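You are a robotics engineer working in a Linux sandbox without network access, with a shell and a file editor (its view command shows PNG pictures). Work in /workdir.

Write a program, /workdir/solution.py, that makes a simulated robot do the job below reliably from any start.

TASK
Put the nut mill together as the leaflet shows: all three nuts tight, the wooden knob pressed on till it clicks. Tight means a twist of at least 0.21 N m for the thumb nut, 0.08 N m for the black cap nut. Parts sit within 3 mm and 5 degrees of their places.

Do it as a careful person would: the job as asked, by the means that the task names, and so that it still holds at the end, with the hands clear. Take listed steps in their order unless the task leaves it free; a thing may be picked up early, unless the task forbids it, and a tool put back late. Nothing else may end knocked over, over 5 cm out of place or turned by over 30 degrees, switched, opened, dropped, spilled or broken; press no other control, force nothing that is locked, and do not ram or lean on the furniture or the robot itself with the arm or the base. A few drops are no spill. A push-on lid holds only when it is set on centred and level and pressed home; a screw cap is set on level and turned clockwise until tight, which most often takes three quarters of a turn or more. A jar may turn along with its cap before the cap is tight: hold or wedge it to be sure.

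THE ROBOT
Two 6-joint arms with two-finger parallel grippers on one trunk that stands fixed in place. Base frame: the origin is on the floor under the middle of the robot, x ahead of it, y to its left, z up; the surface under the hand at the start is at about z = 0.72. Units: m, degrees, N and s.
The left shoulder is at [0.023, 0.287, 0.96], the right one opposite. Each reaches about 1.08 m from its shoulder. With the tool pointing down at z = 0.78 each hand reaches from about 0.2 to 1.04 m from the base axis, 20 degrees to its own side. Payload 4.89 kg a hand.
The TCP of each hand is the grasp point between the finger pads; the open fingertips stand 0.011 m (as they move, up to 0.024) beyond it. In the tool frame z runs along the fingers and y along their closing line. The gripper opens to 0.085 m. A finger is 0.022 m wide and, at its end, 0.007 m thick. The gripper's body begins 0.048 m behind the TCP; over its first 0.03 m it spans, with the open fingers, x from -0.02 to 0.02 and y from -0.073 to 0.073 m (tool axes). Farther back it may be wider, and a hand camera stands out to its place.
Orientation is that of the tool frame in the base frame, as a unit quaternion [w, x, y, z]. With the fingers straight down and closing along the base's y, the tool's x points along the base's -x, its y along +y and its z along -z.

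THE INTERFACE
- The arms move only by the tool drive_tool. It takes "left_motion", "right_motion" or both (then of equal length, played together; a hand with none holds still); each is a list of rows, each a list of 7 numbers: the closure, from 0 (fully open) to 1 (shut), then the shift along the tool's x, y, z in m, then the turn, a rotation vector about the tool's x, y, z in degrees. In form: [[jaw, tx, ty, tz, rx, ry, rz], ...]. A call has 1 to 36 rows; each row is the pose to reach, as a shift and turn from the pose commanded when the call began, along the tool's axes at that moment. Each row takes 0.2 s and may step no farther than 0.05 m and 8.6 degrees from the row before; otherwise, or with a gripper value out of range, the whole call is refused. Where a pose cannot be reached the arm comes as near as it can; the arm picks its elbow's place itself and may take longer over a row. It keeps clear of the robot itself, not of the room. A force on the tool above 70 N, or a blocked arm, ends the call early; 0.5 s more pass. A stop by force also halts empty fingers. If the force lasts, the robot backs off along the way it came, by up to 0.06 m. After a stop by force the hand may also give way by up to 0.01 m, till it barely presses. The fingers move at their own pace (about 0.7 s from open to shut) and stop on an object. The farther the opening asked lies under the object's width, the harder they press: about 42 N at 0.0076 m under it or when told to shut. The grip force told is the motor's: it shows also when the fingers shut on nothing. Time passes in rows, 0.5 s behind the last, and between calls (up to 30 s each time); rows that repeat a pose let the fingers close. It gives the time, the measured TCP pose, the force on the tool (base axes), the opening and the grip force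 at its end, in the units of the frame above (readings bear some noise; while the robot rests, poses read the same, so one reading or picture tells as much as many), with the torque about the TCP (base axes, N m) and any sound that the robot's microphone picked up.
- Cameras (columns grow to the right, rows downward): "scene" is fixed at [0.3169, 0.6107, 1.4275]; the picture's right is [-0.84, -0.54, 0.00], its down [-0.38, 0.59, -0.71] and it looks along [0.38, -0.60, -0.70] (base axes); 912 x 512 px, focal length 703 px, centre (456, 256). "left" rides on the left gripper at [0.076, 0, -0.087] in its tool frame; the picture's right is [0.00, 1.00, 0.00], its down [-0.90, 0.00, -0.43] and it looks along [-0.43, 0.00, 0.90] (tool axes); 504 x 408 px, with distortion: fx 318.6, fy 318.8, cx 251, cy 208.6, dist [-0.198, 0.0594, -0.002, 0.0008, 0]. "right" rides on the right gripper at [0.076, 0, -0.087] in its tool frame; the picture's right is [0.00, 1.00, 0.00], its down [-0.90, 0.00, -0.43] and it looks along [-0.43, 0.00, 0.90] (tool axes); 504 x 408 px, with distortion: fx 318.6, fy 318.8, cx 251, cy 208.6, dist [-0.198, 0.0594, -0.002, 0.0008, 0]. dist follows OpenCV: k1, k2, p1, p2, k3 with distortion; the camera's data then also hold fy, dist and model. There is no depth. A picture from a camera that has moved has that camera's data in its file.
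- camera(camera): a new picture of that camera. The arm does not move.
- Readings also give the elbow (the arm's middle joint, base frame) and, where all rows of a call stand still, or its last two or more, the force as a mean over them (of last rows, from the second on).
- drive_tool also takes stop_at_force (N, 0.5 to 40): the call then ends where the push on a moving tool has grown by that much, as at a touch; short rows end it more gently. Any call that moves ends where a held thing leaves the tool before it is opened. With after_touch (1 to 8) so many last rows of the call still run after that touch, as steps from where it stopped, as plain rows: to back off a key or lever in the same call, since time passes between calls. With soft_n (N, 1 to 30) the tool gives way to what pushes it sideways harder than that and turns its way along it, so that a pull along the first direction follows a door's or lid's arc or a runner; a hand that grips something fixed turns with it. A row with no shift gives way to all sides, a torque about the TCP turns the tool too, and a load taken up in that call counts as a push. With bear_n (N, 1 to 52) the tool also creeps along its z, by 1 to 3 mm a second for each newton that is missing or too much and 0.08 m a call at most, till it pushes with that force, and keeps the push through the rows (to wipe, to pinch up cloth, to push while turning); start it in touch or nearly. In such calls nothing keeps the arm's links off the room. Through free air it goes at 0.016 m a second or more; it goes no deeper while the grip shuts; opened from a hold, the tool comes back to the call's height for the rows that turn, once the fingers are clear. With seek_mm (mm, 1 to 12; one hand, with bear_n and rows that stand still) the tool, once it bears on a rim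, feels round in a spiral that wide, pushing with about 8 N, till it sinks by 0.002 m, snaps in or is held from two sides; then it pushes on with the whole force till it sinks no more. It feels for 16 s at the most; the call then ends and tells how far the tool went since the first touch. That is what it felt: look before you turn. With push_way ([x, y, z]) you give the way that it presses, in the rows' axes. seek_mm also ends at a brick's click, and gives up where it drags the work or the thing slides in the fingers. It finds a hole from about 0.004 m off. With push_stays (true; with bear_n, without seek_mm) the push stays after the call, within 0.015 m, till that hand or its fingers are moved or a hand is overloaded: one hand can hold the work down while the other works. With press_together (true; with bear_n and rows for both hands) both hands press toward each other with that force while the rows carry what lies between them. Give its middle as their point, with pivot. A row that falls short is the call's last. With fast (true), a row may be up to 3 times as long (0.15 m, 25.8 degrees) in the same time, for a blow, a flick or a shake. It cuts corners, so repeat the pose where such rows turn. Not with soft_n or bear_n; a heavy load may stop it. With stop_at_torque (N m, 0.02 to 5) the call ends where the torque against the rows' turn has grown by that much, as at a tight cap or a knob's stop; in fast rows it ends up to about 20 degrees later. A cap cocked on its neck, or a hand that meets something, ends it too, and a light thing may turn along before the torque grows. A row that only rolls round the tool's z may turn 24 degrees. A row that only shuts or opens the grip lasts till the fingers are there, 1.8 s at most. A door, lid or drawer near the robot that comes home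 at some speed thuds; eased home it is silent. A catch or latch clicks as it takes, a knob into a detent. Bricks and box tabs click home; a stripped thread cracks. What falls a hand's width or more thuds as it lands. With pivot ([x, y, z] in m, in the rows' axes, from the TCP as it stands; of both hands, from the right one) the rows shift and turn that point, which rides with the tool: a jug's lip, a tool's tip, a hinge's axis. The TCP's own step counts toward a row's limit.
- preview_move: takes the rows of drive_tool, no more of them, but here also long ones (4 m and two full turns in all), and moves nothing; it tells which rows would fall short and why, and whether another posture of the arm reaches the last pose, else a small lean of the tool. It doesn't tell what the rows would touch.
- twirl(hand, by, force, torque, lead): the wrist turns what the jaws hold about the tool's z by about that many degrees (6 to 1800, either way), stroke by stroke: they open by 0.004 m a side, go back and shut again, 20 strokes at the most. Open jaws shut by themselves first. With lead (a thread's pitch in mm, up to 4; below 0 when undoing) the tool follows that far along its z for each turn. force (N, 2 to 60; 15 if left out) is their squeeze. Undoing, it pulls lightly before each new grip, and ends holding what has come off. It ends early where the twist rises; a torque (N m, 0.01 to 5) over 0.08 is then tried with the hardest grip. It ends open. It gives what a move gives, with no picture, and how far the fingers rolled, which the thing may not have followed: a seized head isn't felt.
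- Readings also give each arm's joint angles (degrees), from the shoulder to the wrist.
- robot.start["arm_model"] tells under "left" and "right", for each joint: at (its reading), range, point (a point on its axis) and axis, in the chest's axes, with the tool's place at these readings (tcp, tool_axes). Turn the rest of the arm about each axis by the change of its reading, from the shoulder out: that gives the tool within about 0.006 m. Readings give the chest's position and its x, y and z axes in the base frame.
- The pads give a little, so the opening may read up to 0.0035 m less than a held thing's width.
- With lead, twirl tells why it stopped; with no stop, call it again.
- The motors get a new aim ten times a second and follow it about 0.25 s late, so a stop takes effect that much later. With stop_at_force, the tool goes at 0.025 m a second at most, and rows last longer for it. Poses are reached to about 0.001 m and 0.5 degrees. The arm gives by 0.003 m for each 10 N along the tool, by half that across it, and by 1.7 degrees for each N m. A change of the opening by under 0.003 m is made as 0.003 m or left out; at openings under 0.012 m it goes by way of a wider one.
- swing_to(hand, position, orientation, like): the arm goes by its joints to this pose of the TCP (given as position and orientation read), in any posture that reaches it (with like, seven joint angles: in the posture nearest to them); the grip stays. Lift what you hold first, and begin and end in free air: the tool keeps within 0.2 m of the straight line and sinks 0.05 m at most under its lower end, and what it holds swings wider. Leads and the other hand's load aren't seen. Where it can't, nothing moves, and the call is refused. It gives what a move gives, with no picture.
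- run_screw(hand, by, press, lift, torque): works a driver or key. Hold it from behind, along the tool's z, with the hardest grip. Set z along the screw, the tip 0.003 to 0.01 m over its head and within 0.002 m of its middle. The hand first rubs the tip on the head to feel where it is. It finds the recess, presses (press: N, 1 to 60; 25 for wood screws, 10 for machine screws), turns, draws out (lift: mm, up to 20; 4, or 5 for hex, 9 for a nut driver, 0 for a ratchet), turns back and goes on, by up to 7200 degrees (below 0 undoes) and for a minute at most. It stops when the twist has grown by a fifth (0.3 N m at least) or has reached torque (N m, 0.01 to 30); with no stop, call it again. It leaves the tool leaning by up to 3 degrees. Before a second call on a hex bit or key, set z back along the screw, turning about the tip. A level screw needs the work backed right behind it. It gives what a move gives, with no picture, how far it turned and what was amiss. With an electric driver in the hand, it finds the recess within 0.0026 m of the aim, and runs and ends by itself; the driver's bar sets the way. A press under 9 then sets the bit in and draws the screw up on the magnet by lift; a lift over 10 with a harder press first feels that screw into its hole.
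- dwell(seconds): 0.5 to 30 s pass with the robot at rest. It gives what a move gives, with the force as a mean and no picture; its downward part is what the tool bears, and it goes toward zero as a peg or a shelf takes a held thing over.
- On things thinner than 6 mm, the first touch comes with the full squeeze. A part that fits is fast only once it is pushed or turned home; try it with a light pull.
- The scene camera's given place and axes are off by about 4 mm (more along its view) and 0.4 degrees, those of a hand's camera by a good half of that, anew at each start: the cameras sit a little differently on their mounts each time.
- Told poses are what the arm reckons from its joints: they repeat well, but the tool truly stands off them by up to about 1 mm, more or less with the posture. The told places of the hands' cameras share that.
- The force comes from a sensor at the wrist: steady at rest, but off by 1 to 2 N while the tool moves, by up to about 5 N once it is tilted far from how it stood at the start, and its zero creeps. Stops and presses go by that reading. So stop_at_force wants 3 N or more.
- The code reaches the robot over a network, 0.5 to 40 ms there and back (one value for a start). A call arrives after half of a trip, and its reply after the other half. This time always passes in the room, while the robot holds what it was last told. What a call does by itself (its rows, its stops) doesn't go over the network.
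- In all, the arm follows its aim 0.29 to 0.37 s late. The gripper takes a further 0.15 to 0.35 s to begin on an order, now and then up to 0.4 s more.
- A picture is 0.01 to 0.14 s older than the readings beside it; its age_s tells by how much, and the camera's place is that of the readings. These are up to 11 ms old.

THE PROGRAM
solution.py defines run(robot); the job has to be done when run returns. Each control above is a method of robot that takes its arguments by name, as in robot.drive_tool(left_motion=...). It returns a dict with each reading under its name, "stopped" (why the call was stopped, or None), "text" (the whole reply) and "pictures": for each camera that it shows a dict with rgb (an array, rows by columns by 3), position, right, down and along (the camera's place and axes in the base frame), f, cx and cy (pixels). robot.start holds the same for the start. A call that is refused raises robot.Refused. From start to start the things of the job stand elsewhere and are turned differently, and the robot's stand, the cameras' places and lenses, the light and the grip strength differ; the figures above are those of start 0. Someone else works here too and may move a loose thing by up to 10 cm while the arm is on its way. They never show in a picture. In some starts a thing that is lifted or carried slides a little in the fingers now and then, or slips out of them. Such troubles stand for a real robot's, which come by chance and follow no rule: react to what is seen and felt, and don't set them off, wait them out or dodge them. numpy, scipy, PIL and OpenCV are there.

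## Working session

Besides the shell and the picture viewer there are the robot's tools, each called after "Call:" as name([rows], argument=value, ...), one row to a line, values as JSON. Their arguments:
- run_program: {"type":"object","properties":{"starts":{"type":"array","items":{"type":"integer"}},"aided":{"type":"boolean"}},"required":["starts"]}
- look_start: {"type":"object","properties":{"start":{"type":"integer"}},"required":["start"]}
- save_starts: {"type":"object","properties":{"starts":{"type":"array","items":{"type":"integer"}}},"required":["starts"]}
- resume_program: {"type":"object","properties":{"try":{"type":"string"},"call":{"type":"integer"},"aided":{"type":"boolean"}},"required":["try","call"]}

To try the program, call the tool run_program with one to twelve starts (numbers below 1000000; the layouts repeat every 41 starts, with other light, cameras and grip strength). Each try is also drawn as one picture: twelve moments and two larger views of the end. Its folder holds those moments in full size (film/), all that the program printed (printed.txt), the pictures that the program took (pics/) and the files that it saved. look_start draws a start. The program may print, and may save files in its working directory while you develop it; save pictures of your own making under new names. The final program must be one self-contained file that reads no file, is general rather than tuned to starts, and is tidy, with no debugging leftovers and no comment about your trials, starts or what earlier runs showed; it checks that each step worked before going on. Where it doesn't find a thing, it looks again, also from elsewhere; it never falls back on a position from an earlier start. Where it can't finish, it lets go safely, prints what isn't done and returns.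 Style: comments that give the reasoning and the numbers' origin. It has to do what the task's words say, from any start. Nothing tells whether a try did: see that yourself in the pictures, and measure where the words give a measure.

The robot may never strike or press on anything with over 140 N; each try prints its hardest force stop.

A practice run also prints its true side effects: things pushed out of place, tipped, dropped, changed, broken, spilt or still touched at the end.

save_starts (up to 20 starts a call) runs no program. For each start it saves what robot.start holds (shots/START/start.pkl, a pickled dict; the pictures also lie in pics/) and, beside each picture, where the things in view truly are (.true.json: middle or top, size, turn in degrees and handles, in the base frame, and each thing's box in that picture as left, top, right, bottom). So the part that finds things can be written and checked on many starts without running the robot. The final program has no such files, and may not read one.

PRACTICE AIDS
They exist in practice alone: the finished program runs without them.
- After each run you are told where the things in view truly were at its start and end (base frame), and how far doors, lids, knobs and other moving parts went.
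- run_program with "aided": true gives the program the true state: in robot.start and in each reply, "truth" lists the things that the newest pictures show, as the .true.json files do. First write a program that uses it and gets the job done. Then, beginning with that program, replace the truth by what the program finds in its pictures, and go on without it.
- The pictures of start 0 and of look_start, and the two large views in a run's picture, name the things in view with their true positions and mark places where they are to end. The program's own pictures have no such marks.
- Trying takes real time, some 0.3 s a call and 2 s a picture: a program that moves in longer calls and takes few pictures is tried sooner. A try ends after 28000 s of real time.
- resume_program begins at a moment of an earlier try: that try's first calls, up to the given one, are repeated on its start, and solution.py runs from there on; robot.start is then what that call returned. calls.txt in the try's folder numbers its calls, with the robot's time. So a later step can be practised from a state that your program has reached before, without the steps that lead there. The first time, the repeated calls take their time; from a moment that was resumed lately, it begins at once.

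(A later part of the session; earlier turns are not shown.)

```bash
    """Poses in which the part can rest on a board with room round it: upright ones first, then by their room."""
    shape, skin = part.shape, skin_balls(Thing(part.shape, np.eye(4)))
    upright = [turn(Z, yaw) for yaw in range(0, 360 // (shape.folds or 360), 30) if shape is not SHAFT]
    lying = [turn(Z, toward) @ turn(Y, LYING[shape]) for toward in range(0, 360, 30) if shape in LYING]
    grid = np.array([shift(x * MM, y * MM, BOARD_TOP) for x in range(-120, 121, 20) for y in range(-80, 81, 20)])
    others, found = bench.besides(part) + keep_out, []
    for board, stance in itertools.product(bench.besides(bench.mill, *bench.loose(), *bench.mounted), upright + lying):
        stance = frame(-np.r_[apply(stance, shape.middle)[:2], np.min(shape.skin @ stance[2, :3])]) @ stance
        feet = placed(grid @ stance, skin[apply(stance, skin[:, :3])[:, 2] < 4 * MM])
        poses = board.pose @ grid[np.all(abs(feet[..., :2]) < (0.14, 0.095), (1, 2))] @ stance
        # Lifted a little, it is clear of the board unless one of the board's pegs is in its way.
        poses = poses[clearance(placed(shift(z=6 * MM) @ poses, skin), [board], 6 * MM) > 5 * MM]
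        room = clearance(placed(poses, skin[::3]), [thing for thing in others if thing is not board], 0.05, -np.inf)
        merit = room - 0.08 * np.hypot(poses[:, 0, 3] - 0.5, poses[:, 1, 3])  # near the robot, both arms can lean any way
        found += [(abs(stance[2, 2]) < 0.5, -merit[k], poses[k]) for k in np.argsort(-merit) if room[k] > 0.012][:1]
    return [pose for *_, pose in sorted(found, key=lambda place: place[:2])]


def firm_grips(shape):
    return [grip for grip in grips(shape) if grip.cost < LOOSE]


def set_aside(bench, part, source, goal=None, keep_out=()):
    """Moves a part to a free place: if possible, one from where it can be taken to the goal. Tells whether it did."""
    choice, options = grips(part.shape), []
    for pose in resting_places(bench, part, list(keep_out)):
        place = station_at(part.shape, pose, source.things)
        there = next(plans(bench.arms, choice, source, place), None)
        if there:
            onward = next(plans(bench.arms, firm_grips(part.shape), place, goal), None) if goal else there
            options.append((there.cost + (onward.cost if onward else 100), place))
        if sum(cost < 100 for cost, _ in options) >= 4:
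            break
    for _, place in sorted(options, key=lambda option: option[0]):
        plan = first_workable(bench, part, choice, source, place)
        if plan:
            pick(bench, part, plan)
            put_down(bench, plan.arm, plan.way[-1])
            return True
    return False


def clear_away(bench, part, keep_out):
    bench.locate(part)
    if not set_aside(bench, part, station_at(part.shape, part.pose, bench.obstacles(part)), keep_out=keep_out):
        raise Trouble(f"the {part.shape.name} is in the way and can't be moved")


def take(bench, part, ways, keep_out=()):
    """Takes a part with a grip that can bring it along one of the ways. Gives the plan.

    If no grip suits both ends, the part is first set down some other way; if there is no room for the
    fingers, its nearest neighbour is moved."""
    for _ in range(4):
        things = bench.obstacles(part)
        source, goal = station_at(part.shape, part.pose, things), Station(ways, things)
        plan = first_workable(bench, part, firm_grips(part.shape), source, goal)
        if plan:
            pick(bench, part, plan)
            return plan
        if not set_aside(bench, part, source, goal, keep_out):
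            if not bench.loose(part):
                break
            nearest = min(bench.loose(part), key=lambda thing: thing.distance(skin_balls(part)[:, :3]).min())
            clear_away(bench, nearest, keep_out)
        bench.locate(part)
    raise Trouble(f"no grip suits the {part.shape.name}")


# ---------------------------------------------------------------- putting parts in

SHAFT_SEAT, SHAFT_TOP = 61, 201  # mm above the mill's underside


def shaft_lean(bench, view, held):
    """How far the shaft's top stands off the mill's axis: its foot has play in the cup."""
    shaft, upright = bench.part(SHAFT), bench.mill.pose @ shift(z=SHAFT_SEAT * MM)
    screens = [bench.mill, held] + [part for part in bench.mounted if part is not shaft]
    pose, score = fit(SHAFT, upright, [view], (0.01, 0.01, 0.01, 1, 1, 0.01), screens, (5, 3, 1.5, 0.9, 0.6), upright)
    shaft.pose = pose if score > 0.15 else upright
    return (shaft.axis - upright[:3, 2]) * (SHAFT_TOP - SHAFT_SEAT) * MM


def slide(arm, poses, slack):
    """Moves the held part through the poses by feel. Tells whether it got within `slack` of the last one;
    if not, it is back at the first."""
    way, to_tool = unit(poses[-1][:3, 3] - poses[-2][:3, 3]), inverse(arm.load.pose)
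    rows = np.array(poses + [frame(2 * MM * way) @ poses[-1]]) @ to_tool  # 2 mm more, to be sure of the seat

    def short():
        return (rows[-2, :3, 3] - arm.pose[:3, 3]) @ way

    def nearest():
        return np.argmin(np.linalg.norm(rows[:, :3, 3] - arm.pose[:3, 3], axis=1))

    arm.drive(glide(arm.aim, rows[0], step=4 * MM) + list(rows[1:]), stop_at_force=8)
    for _ in range(3):
        before = short()
        if before < slack or not holds(arm, arm.grip.width):
            break
        arm.press(way, 8, 3, seek_mm=3)
        if short() > before - 1.5 * MM:
            break
        # It has sunk into something: the rest of the way lies as far aside as the feeling led.
        aside = arm.pose[:3, 3] - rows[nearest(), :3, 3]
        rows = frame(aside - way * (aside @ way)) @ rows
        arm.drive(rows[min(nearest() + 1, len(rows) - 1):], stop_at_force=8)
    if not holds(arm, arm.grip.width):
        raise Trouble(f"the {arm.load.shape.name} slipped out")
    if short() < slack:
        return True
    arm.drive(rows[nearest()::-2])
    return False


def insert(bench, arm, host, way, slack):
    """Brings the held part along a way that is given in the host's frame."""
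    # A part with a key or two holes is tried a little turned, by 1 mm at its ends, if it doesn't go in.
    for skew in np.array([0, 1, -1]) * np.degrees(MM / arm.load.shape.radius):
        carry(bench, arm, host.pose @ way[0])
        view = arm.look()
        refit_load(arm, view, (0.3, 0.5, 1.5))
        held = Thing(arm.load.shape, view.tool @ arm.load.pose)
        bench.refit_mill(view, held)
        if host is not bench.mill:
            refit_crank(bench, view, held)
        corners = host.pose @ way @ turn(Z, skew)
        poses = [pose for a, b in zip(corners, corners[1:]) for pose in between(a, b, 3 * MM)]
        if held.shape in (BRIDGE, BUSH, COLLAR, CRANK, CAP):
            # It is threaded on where the shaft's top is, and pulls the shaft upright over the next 28 mm.
            lean, top = shaft_lean(bench, view, held), bench.mill.pose[2, 3] + SHAFT_TOP * MM
            poses = [frame(lean * np.clip((pose[2, 3] - top + 0.028) / 0.02, 0, 1)) @ pose for pose in poses]
        if slide(arm, poses, slack):
            return
    raise Trouble(f"the {arm.load.shape.name} doesn't go in")


def refit_crank(bench, view, *screens):
    """Corrects the crank's pose: it turns with the shaft, and sags until the cap nut is tight."""
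    crank = bench.part(CRANK)
    screens = [part for part in bench.mounted if part not in (crank, bench.part(SHAFT))] + list(screens)
    crank.pose, score = fit(CRANK, crank.pose, [view], (0.5, 0.5, 0.05, 0.3, 0.3, 5), screens, at=crank.pose)
    if score < 0.15:
        raise Trouble("the crank isn't where it was")


def height_above(bench, part, seat, view):
    """How far (m) the picture shows the part above its seat, or None if it doesn't show it there."""
    pose, score = fit(part.shape, seat, [view], (0.3, 0.3, 5, 3, 3, 1), bench.besides(part), at=seat)
    return pose[2, 3] - seat[2, 3] if score > 0.15 else None


def mount(bench, part, seat, mouth, slack=4.5, x=0, host=None):
    """Lowers a part onto its seat in the host (the mill, unless given), and checks that it sits there.

    seat, mouth: how high (mm) its underside is when it sits and when it first meets something.
    slack: from within so many mm it drops into place by itself, so the fingers needn't fit in all the way."""
    host = host or bench.mill
    if part in bench.mounted:
        return
    bench.locate(part)
    off = apply(inverse(host.pose), part.pose[:3, 3]) / MM - (x, 0, seat)
    if np.linalg.norm(off[:2]) > 3 or abs(off[2]) > 2.5:
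        # 24 mm above the mouth, the camera still sees under the part.
        way = np.array([shift(x * MM, 0, z * MM) for z in (mouth + 24, mouth + 6, seat)])
        spins = 4 if part.shape is CRANK else part.shape.folds or 24
        ends = np.array([way[0], shift(z=(slack - 1) * MM) @ way[-1]])
        plan = take(bench, part, np.array([host.pose @ ends @ turn(Z, 360 * k / spins) for k in range(spins)]))
        way = way @ frame(axes=(inverse(host.pose) @ plan.way[-1])[:3, :3])
        insert(bench, plan.arm, host, way, slack * MM)
        let_go(bench, plan.arm)
        height = height_above(bench, part, host.pose @ way[-1], plan.arm.look())
        if height is None or height > slack * MM:
            raise Trouble(f"the {part.shape.name} doesn't sit right")
        part.pose = host.pose @ way[-1]
    bench.mounted.append(part)
E
cat > src/90_job.py <<'E'


# ---------------------------------------------------------------- working on parts that are in the mill

def easiest(bench, arms, options, gaps, things):
    """Arms with options that they can carry out, the easiest first. An option is a list of tool poses."""
    costs = np.array([strain(arm.side, options, gaps, things).max(1) for arm in arms])
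    for side, k in zip(*np.unravel_index(np.argsort(costs, axis=None)[:np.isfinite(costs).sum()], costs.shape)):
        yield arms[side], options[k]


def go_to_easiest(bench, options, gaps, things):
    """Brings a hand to the first pose of the easiest option; gives the arm and the option."""
    for arm, poses in itertools.islice(easiest(bench, bench.arms, np.array(options), gaps, things), 20):
        if bench.try_to_go(arm, poses[0], gaps[0]):
            return arm, poses
    raise Trouble("neither hand gets there")


# Tool poses, seen from the tip of the shut fingers.
POKES = [turn(Z, toward) @ turn(Y, lean) @ turn(Z, roll - toward) @ DOWN @ shift(z=-fingertip(0))
         for lean in (0, 15, 30) for toward in range(0, 360, 45 if lean else 360) for roll in range(0, 360, 45)]


def from_above(width):
    """Grips across something upright, seen from the floor that it stands on; the pads' lower corners stay 2.5 mm over that."""
    return [shift(z=(2.5 + 11 * np.sin(np.radians(abs(lean)))) * MM) @ turn(Y, lean) @ DOWN @ shift(z=-fingertip(width))
            for lean in (0, 15, -15, 30, -30)]


# ---------------------------------------------------------------- the drawer

DRAWER_HOME = shift(0, -5.5 * MM, 10 * MM)
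LANE = Shape("drawer's lane", [box(-60, 60, -200, -60, 9, 70), box(-25, 25, -225, -190, 20, 70)], 20)


def drawer_pose(inside, lift, dip=0):
    """The drawer in the mill's frame with its back so many mm inside the opening and over its floor, dipped by some degrees."""
    return shift(0, (inside - 59.8) * MM, (10 + lift) * MM) @ turn(X, -dip) @ shift(y=-54 * MM)


def insert_drawer(bench):
    """Puts the drawer in as far as the finger inside it allows: then it is more than half in and can't tip out."""
    drawer, mill = bench.part(DRAWER), bench.mill
    lane = Thing(LANE, mill.pose)
    for part in bench.loose(drawer):
        if clearance(skin_balls(part), [lane], table=-np.inf) < 0:
            clear_away(bench, part, [lane])
    bench.locate(drawer)
    # It has 4.4 mm of play in height. It enters with its back dipped, which keeps its front above the boards' pegs.
    way = np.array([drawer_pose(-10, 20, 4), drawer_pose(-10, 1.8, 4), drawer_pose(16, 1.8, 4), drawer_pose(36, 2.2),
                    drawer_pose(64, 1.5)])
    arm = take(bench, drawer, (mill.pose @ way)[None], [lane]).arm
    insert(bench, arm, mill, way, 4 * MM)
    let_go(bench, arm)
    drawer.pose = mill.pose @ drawer_pose(64, 0)
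    bench.mounted.append(drawer)


def fit_drawer(bench):
    drawer, mill = bench.part(DRAWER), bench.mill
    if drawer not in bench.mounted:
        insert_drawer(bench)
    # The knob's end is 86 mm before the drawer's middle; the shut fingers are up to 14 mm thick on that side.
    start, end = (apply(inverse(mill.pose), drawer.pose[:3, 3])[1] - 0.112, DRAWER_HOME[1, 3] - 0.1)
    options = [[mill.pose @ shift(0, y, 0.029) @ poke for y in (start, end)] for poke in POKES]
    arm, (first, last) = go_to_easiest(bench, options, (0,), bench.obstacles(drawer))
    inward = mill.pose[:3, 1]
    arm.move(frame(0.012 * inward) @ last, step=2 * MM, stop_at_force=5)
    arm.move(frame(-0.015 * inward) @ arm.aim)
    drawer.pose = mill.pose @ DRAWER_HOME
    view = bench.look_at(arm, apply(drawer.pose, (0, -0.06, 0.03)), 0.25, aslant(unit(inward - 2 * Z), 0))
    bench.refit_mill(view)
    shifted = [shift(*(-out * MM * inward)) @ drawer.pose for out in range(0, 50, 5)]
    drawer.pose, score = max((fit(DRAWER, pose, [view], (0.5, 4, 0.05, 0.05, 0.05, 0.5), [mill], at=pose) for pose in shifted),
                             key=lambda pair: pair[1])
    if score < 0.15:
        bench.mounted.remove(drawer)
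    if score < 0.15 or apart(drawer.pose, mill.pose @ DRAWER_HOME)[0] > 2 * MM:
        raise Trouble("the drawer isn't shut")


# ---------------------------------------------------------------- the nuts

PITCH = 1.25 * MM
NUT_WIDTH, NUT_OPENING = 0.0296, 0.038

# `grip` is the tool's pose at the start of a stroke, seen from the nut's seat; `span` the degrees that a stroke may have.
Twirl = collections.namedtuple("Twirl", "speed arm grip span step")


def best_twirl(arms, centre, things, other=None):
    """The arm and the grip that turn an upright nut fastest. `other`: the balls of the other arm, if it is near."""
    best = None
    for k, grip in enumerate(from_above(NUT_WIDTH)):
        # The robot allows 24 degrees a row for a roll about the tool's own axis, and 8.6 for any other turn.
        step, poses = 8 if k else 22, np.array([turn(Z, -angle) @ grip for angle in range(0, 360, 10)])
        for arm in arms:
            tools = frame(centre) @ poses
            usable = np.isfinite(strain(arm.side, tools, (NUT_OPENING, NUT_WIDTH), things))
            usable &= posture(arm.side, tools @ STANDOFF)[0] > 2
            if other is not None:
                usable &= [gap_between(balls, other) > 15 * MM for balls in arm_balls(arm.side, tools, NUT_OPENING)]
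            for first in np.flatnonzero(usable & ~np.roll(usable, 1)):
                span = 10 * (np.argmin(np.roll(usable, -first)) - 1)
                speed = span / (0.4 * span / step + 5)  # there and back at 0.2 s a row, and 5 s for the jaws
                if span >= 30 and (not best or speed > best.speed):
                    best = Twirl(speed, arm, poses[first], span, step)
        if best and best.span > 200:
            break
    return best


class Spanner:
    """A hand round a nut. Angles count clockwise from the start of the stroke."""

    def __init__(self, bench, twirl, nut, seat, angle=0, lead=PITCH):
        """Puts the open jaws round the nut, whose seat is so many mm high."""
        if not twirl:
            raise Trouble(f"neither hand can turn the {nut.shape.name}")
        self.arm, self.twirl, self.angle, self.lead = twirl.arm, twirl, angle, lead
        self.centre = np.r_[nut.pose[:2, 3], bench.mill.pose[2, 3] + seat * MM]
        bench.go(self.arm, self.pose(angle) @ STANDOFF, NUT_OPENING)
        bench.refit_mill(self.arm.look())
        self.centre[:2] = nut.pose[:2, 3]
        close_in(self.arm, self.pose(angle))

    def pose(self, angle):
        # Each stroke follows the thread down to the same height; the pads are long enough for the nut at any height.
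        return frame(self.centre + Z * self.lead * (self.twirl.span - angle) / 360) @ turn(Z, -angle) @ self.twirl.grip

    def turn_to(self, angle, **options):
        angle = np.clip(angle, 0, self.twirl.span)
        angles = np.linspace(self.angle, angle, 2 + int(abs(angle - self.angle) / self.twirl.step))
        stopped = self.arm.drive([self.pose(each) for each in angles[1:]], **options)
        self.angle = (15 - heading(self.arm.aim @ inverse(self.twirl.grip))) % 360 - 15 if stopped else angle
        return stopped

    def grip(self):
        self.arm.set_jaws(0)
        return holds(self.arm, NUT_WIDTH)

    def release(self):
        self.arm.set_jaws(NUT_OPENING)

    def twist(self):
        return self.arm.twist(self.centre)

    def stroke(self, torque):
        """Turns to the end of the stroke or until the twist has grown by `torque`: briskly while the nut runs
        free, then in steps of 3 degrees. Gives the twist that falls away as the jaws open."""
        idle, wary = self.twist(), 0
        while self.angle < self.twirl.span - 1 and self.twist() - idle < torque:
            if wary:
                self.turn_to(self.angle + 3)
                wary -= self.twist() - idle < 0.05
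            else:
                wary = 5 if self.turn_to(self.twirl.span, stop_at_torque=0.08) else 0
        loaded = self.twist()
        self.release()
        return loaded - self.twist()


def tighten(bench, twirl, nut, seat, least):
    """Screws a nut down to its seat (mm high) and to well over the least twist (N m) that counts as tight."""
    spanner, turned = Spanner(bench, twirl, nut, seat), 0
    while turned < 12 * 360:  # the threads have under 8 turns
        if not spanner.grip():
            bench.mounted.remove(nut)
            nut.score = 0.0
            raise Trouble(f"the {nut.shape.name} has come off")
        twist = spanner.stroke(least + 0.09)  # the reading is good to about 0.03 N m
        if twist > least + 0.05:
            break
        turned += max(spanner.angle, 60)
        spanner.turn_to(0)
    else:
        raise Trouble(f"the {nut.shape.name} doesn't get tight")
    back_off(spanner.arm)
    nut.pose[2, 3] = spanner.centre[2]
    height = height_above(bench, nut, nut.pose, spanner.arm.look())
    if height is not None and height > 2.5 * MM:
        raise Trouble(f"the {nut.shape.name} is stuck on its thread")


def fit_thumb_nut(bench, index, x):
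    nut = bench.part(NUT, index)
    mount(bench, nut, 161, 169, 2.5, x)  # it slides down the stud to where the thread begins
    centre = apply(bench.mill.pose, (x * MM, 0, 0.154))
    tighten(bench, best_twirl(bench.arms, centre, bench.obstacles(nut)), nut, 154, 0.21)


# ---------------------------------------------------------------- the crank, its cap nut and its knob

def square_shaft(bench):
    """Turns the shaft's square parallel to the mill. The jaws do that as they shut on it, unless they meet two
    corners; then they try again at another angle."""
    shaft, floor = bench.part(SHAFT), bench.mill.pose @ shift(z=0.176)
    options = [[floor @ turn(Z, spin) @ grip @ STANDOFF, floor @ turn(Z, spin) @ grip, floor @ turn(Z, spin + 24) @ grip]
               for grip in from_above(8.6 * MM) for spin in range(0, 360, 90)]
    arm, (_, *poses) = go_to_easiest(bench, options, (0.022, 8.6 * MM), bench.obstacles(shaft))
    bench.refit_mill(arm.look())
    straight, askew = bench.mill.pose @ shift(z=0.176) @ inverse(floor) @ np.array(poses)
    for pose in (straight, askew):
        close_in(arm, pose)
        arm.set_jaws(0)
        squared = 7.8 * MM < arm.gap < 10 * MM  # 8.6 across the flats, 12.2 across the corners, 7.5 on the thread
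        arm.drive(between(arm.aim, straight, 3 * MM))
        arm.set_jaws(0.022)
        if squared:
            return back_off(arm)
    raise Trouble("the shaft's square can't be felt")


def fit_crank(bench):
    square_shaft(bench)
    mount(bench, bench.part(CRANK), 176, SHAFT_TOP)


def find_crank(bench):
    """Looks which way the crank points; gives the degrees from the mill's x, counter-clockwise."""
    crank, hub = bench.part(CRANK), bench.mill.pose @ shift(z=0.176)
    view = bench.look_at(bench.arms[0], hub[:3, 3], 0.27, aslant(-Z, 14))
    bench.refit_mill(view)
    hub = bench.mill.pose @ shift(z=0.176)
    fits = [fit(CRANK, hub @ turn(Z, yaw), [view], (0.5, 0.5, 0.05, 0.3, 3, 5), widths=(6, 3, 1.5, 0.6), at=hub @ turn(Z, yaw))
            for yaw in range(0, 360, 6)]
    crank.pose = max(fits, key=lambda pair: pair[1])[0]
    refit_crank(bench, view)
    return heading(inverse(hub) @ crank.pose)


def block_crank(bench, centre, things):
    """Puts one hand's shut fingers into the crank's path, since the shaft would turn along with the cap nut.
    Gives the other hand's way to turn the nut."""
    pointing = heading(inverse(bench.mill.pose) @ bench.part(CRANK).pose)
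    tools = [bench.mill.pose @ turn(Z, pointing - ahead) @ shift(0.072, 0, 0.177) @ turn(Y, lean) @ turn(Z, roll) @ DOWN
             @ shift(z=-fingertip(0)) for ahead in range(30, 331, 15) for lean in (45, 58) for roll in range(0, 360, 90)]
    options, found = np.array([[tool @ STANDOFF, tool] for tool in tools]), []
    for arm in bench.arms:
        for _, poses in itertools.islice(easiest(bench, [arm], options, (0,), bench.obstacles()), 0, 60, 3):
            twirl = best_twirl([bench.other(arm)], centre, things, arm_balls(arm.side, poses[1], 0))
            if twirl:
                found.append((twirl, arm, poses))
    for twirl, arm, (outside, inside) in sorted(found, key=lambda option: -option[0].speed)[:10]:
        if bench.try_to_go(arm, outside, 0):
            close_in(arm, inside)
            bench.busy = arm
            return twirl
    raise Trouble("neither hand can hold the crank")


def fit_cap(bench):
    cap = bench.part(CAP)
    mount(bench, cap, 196, SHAFT_TOP, 2.5)
    find_crank(bench)
    things = bench.obstacles(cap, bench.part(CRANK))
    twirl = block_crank(bench, apply(bench.mill.pose, (0, 0, 0.188)), things)
    tighten(bench, twirl, cap, 188, 0.08)
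    bench.park(twirl.arm)
    back_off(bench.busy)
    bench.busy = None


def point_crank(bench):
    """Turns the crank by its cap nut until it points along the mill's x, as in the leaflet."""
    cap, crank = bench.part(CAP), bench.part(CRANK)
    for _ in range(6):
        off = find_crank(bench)
        if abs(off) < 2.5:
            return
        twirl = best_twirl(bench.arms, cap.pose[:3, 3], bench.obstacles(cap, crank))
        spanner = Spanner(bench, twirl, cap, 188, 0 if off > 0 or not twirl else twirl.span, 0)
        start = spanner.angle
        if spanner.grip():
            spanner.turn_to(start + off)
        spanner.release()
        back_off(spanner.arm)
        swept = about(crank.pose[:3, 3], turn(Z, start - spanner.angle))
        for part in [crank] + [part for part in bench.mounted if part.shape is KNOB]:
            part.pose = swept @ part.pose
    raise Trouble("the crank doesn't stay where it is put")


def fit_knob(bench):
    knob, crank = bench.part(KNOB), bench.part(CRANK)
    for arm in bench.arms:
        arm.sounds = arm.sounds if knob in bench.mounted else ""
    mount(bench, knob, 12, 27, 9, 85, crank)  # it needs only to stand on the pin
    if not any("click" in arm.sounds for arm in bench.arms):
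        top = apply(knob.pose, (0, 0, 0.036))
        options = [[frame(top + above * Z) @ poke for above in (0.03, 0)] for poke in POKES]
        arm, (above, pressed) = go_to_easiest(bench, options, (0,), bench.obstacles(knob))
        arm.move(pressed, step=3 * MM, stop_at_force=5)
        for force in (15, 30, 42, 52):  # push fits take 5 to 45 N
            if "click" not in arm.sounds:
                arm.press(-Z, force, 8)
        arm.move(above)
        if "click" not in arm.sounds:
            raise Trouble("the knob doesn't click")


# ---------------------------------------------------------------- the job

# The leaflet's steps in their order. Heights are in mm above the mill's underside.
STEPS = [
    ("find the parts", Bench.survey),
    ("drawer", fit_drawer),
    ("grinding ring", lambda bench: mount(bench, bench.part(RING), 80, 92)),
    ("hopper", lambda bench: mount(bench, bench.part(HOPPER), 91.5, 104)),
    ("grinding shaft", lambda bench: mount(bench, bench.part(SHAFT), SHAFT_SEAT, 126)),
    ("bridge", lambda bench: mount(bench, bench.part(BRIDGE), 146, SHAFT_TOP)),
    ("first thumb nut", lambda bench: fit_thumb_nut(bench, 0, 63)),
    ("second thumb nut", lambda bench: fit_thumb_nut(bench, 1, -63)),
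    ("bush", lambda bench: mount(bench, bench.part(BUSH), 146.5, SHAFT_TOP)),
    ("collar", lambda bench: mount(bench, bench.part(COLLAR), 164, SHAFT_TOP)),
    ("crank", fit_crank),
    ("cap nut", fit_cap),
    ("crank turned for the knob", point_crank),
    ("knob", fit_knob),
    ("crank as in the leaflet", point_crank)]


def persist(bench, name, step, tries=5):
    """Does a step; after trouble it frees the hands, looks where the mill is and begins the step again."""
    for attempt in range(tries):
        try:
            if attempt:
                recover(bench)
                if bench.mill:
                    bench.check_mill()
            step(bench)
            return True
        except Trouble as trouble:
            print(f"{name}: {trouble}")
    return False


def run(robot):
    bench = Bench(robot)
    for number, (name, step) in enumerate(STEPS):
        if not persist(bench, name, step):
            print("Not done:", ", ".join(name for name, _ in STEPS[number:]))
            with contextlib.suppress(Trouble):
                recover(bench)
            break
    else:
        print("The nut mill is put together.")
    for arm in bench.arms:
        with contextlib.suppress(Trouble):
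            bench.park(arm)
E
sed -i 's/^import collections$/import collections\nimport contextlib/' src/10_solids.py
sed -i 's/^        self.load = None$/        self.load = self.grip = None/' src/40_arms.py
./build.sh && wc solution.py
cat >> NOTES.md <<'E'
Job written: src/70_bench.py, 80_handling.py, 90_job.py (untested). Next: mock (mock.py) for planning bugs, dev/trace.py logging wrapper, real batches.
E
```

```text
  2212  14478 112182 solution.py
```

```bash
cd /workdir && ls && wc src/* && cat build.sh
```

```text
__pycache__
build.sh
colours.pkl
dev
devlib.py
meas.py
mont.py
par.sh
pics
runs
shots
solution.py
src
start0
t1.py
t10.py
t11.py
t12.py
t13.py
t14.py
t15.py
t16.py
t17.py
t2.py
t20.py
t21.py
t3.py
t4.py
t5.py
t6.py
t7.py
t8.py
t9.py
tr.py
v
   358   1893  15427 src/10_solids.py
    83    735   4833 src/20_shapes.py
   255   1814  14399 src/30_vision.py
   244   1686  13561 src/35_search.py
   124    832   6446 src/40_arms.py
   128    867   6559 src/50_room.py
   156   1298   8871 src/60_grips.py
   216   1326  10795 src/70_bench.py
   297   1976  14808 src/80_handling.py
   351   2051  16483 src/90_job.py
  2212  14478 112182 total
#!/bin/bash
cd /workdir; cat src/[0-9]*.py "$@" > solution.py; python -m py_compile solution.py
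```

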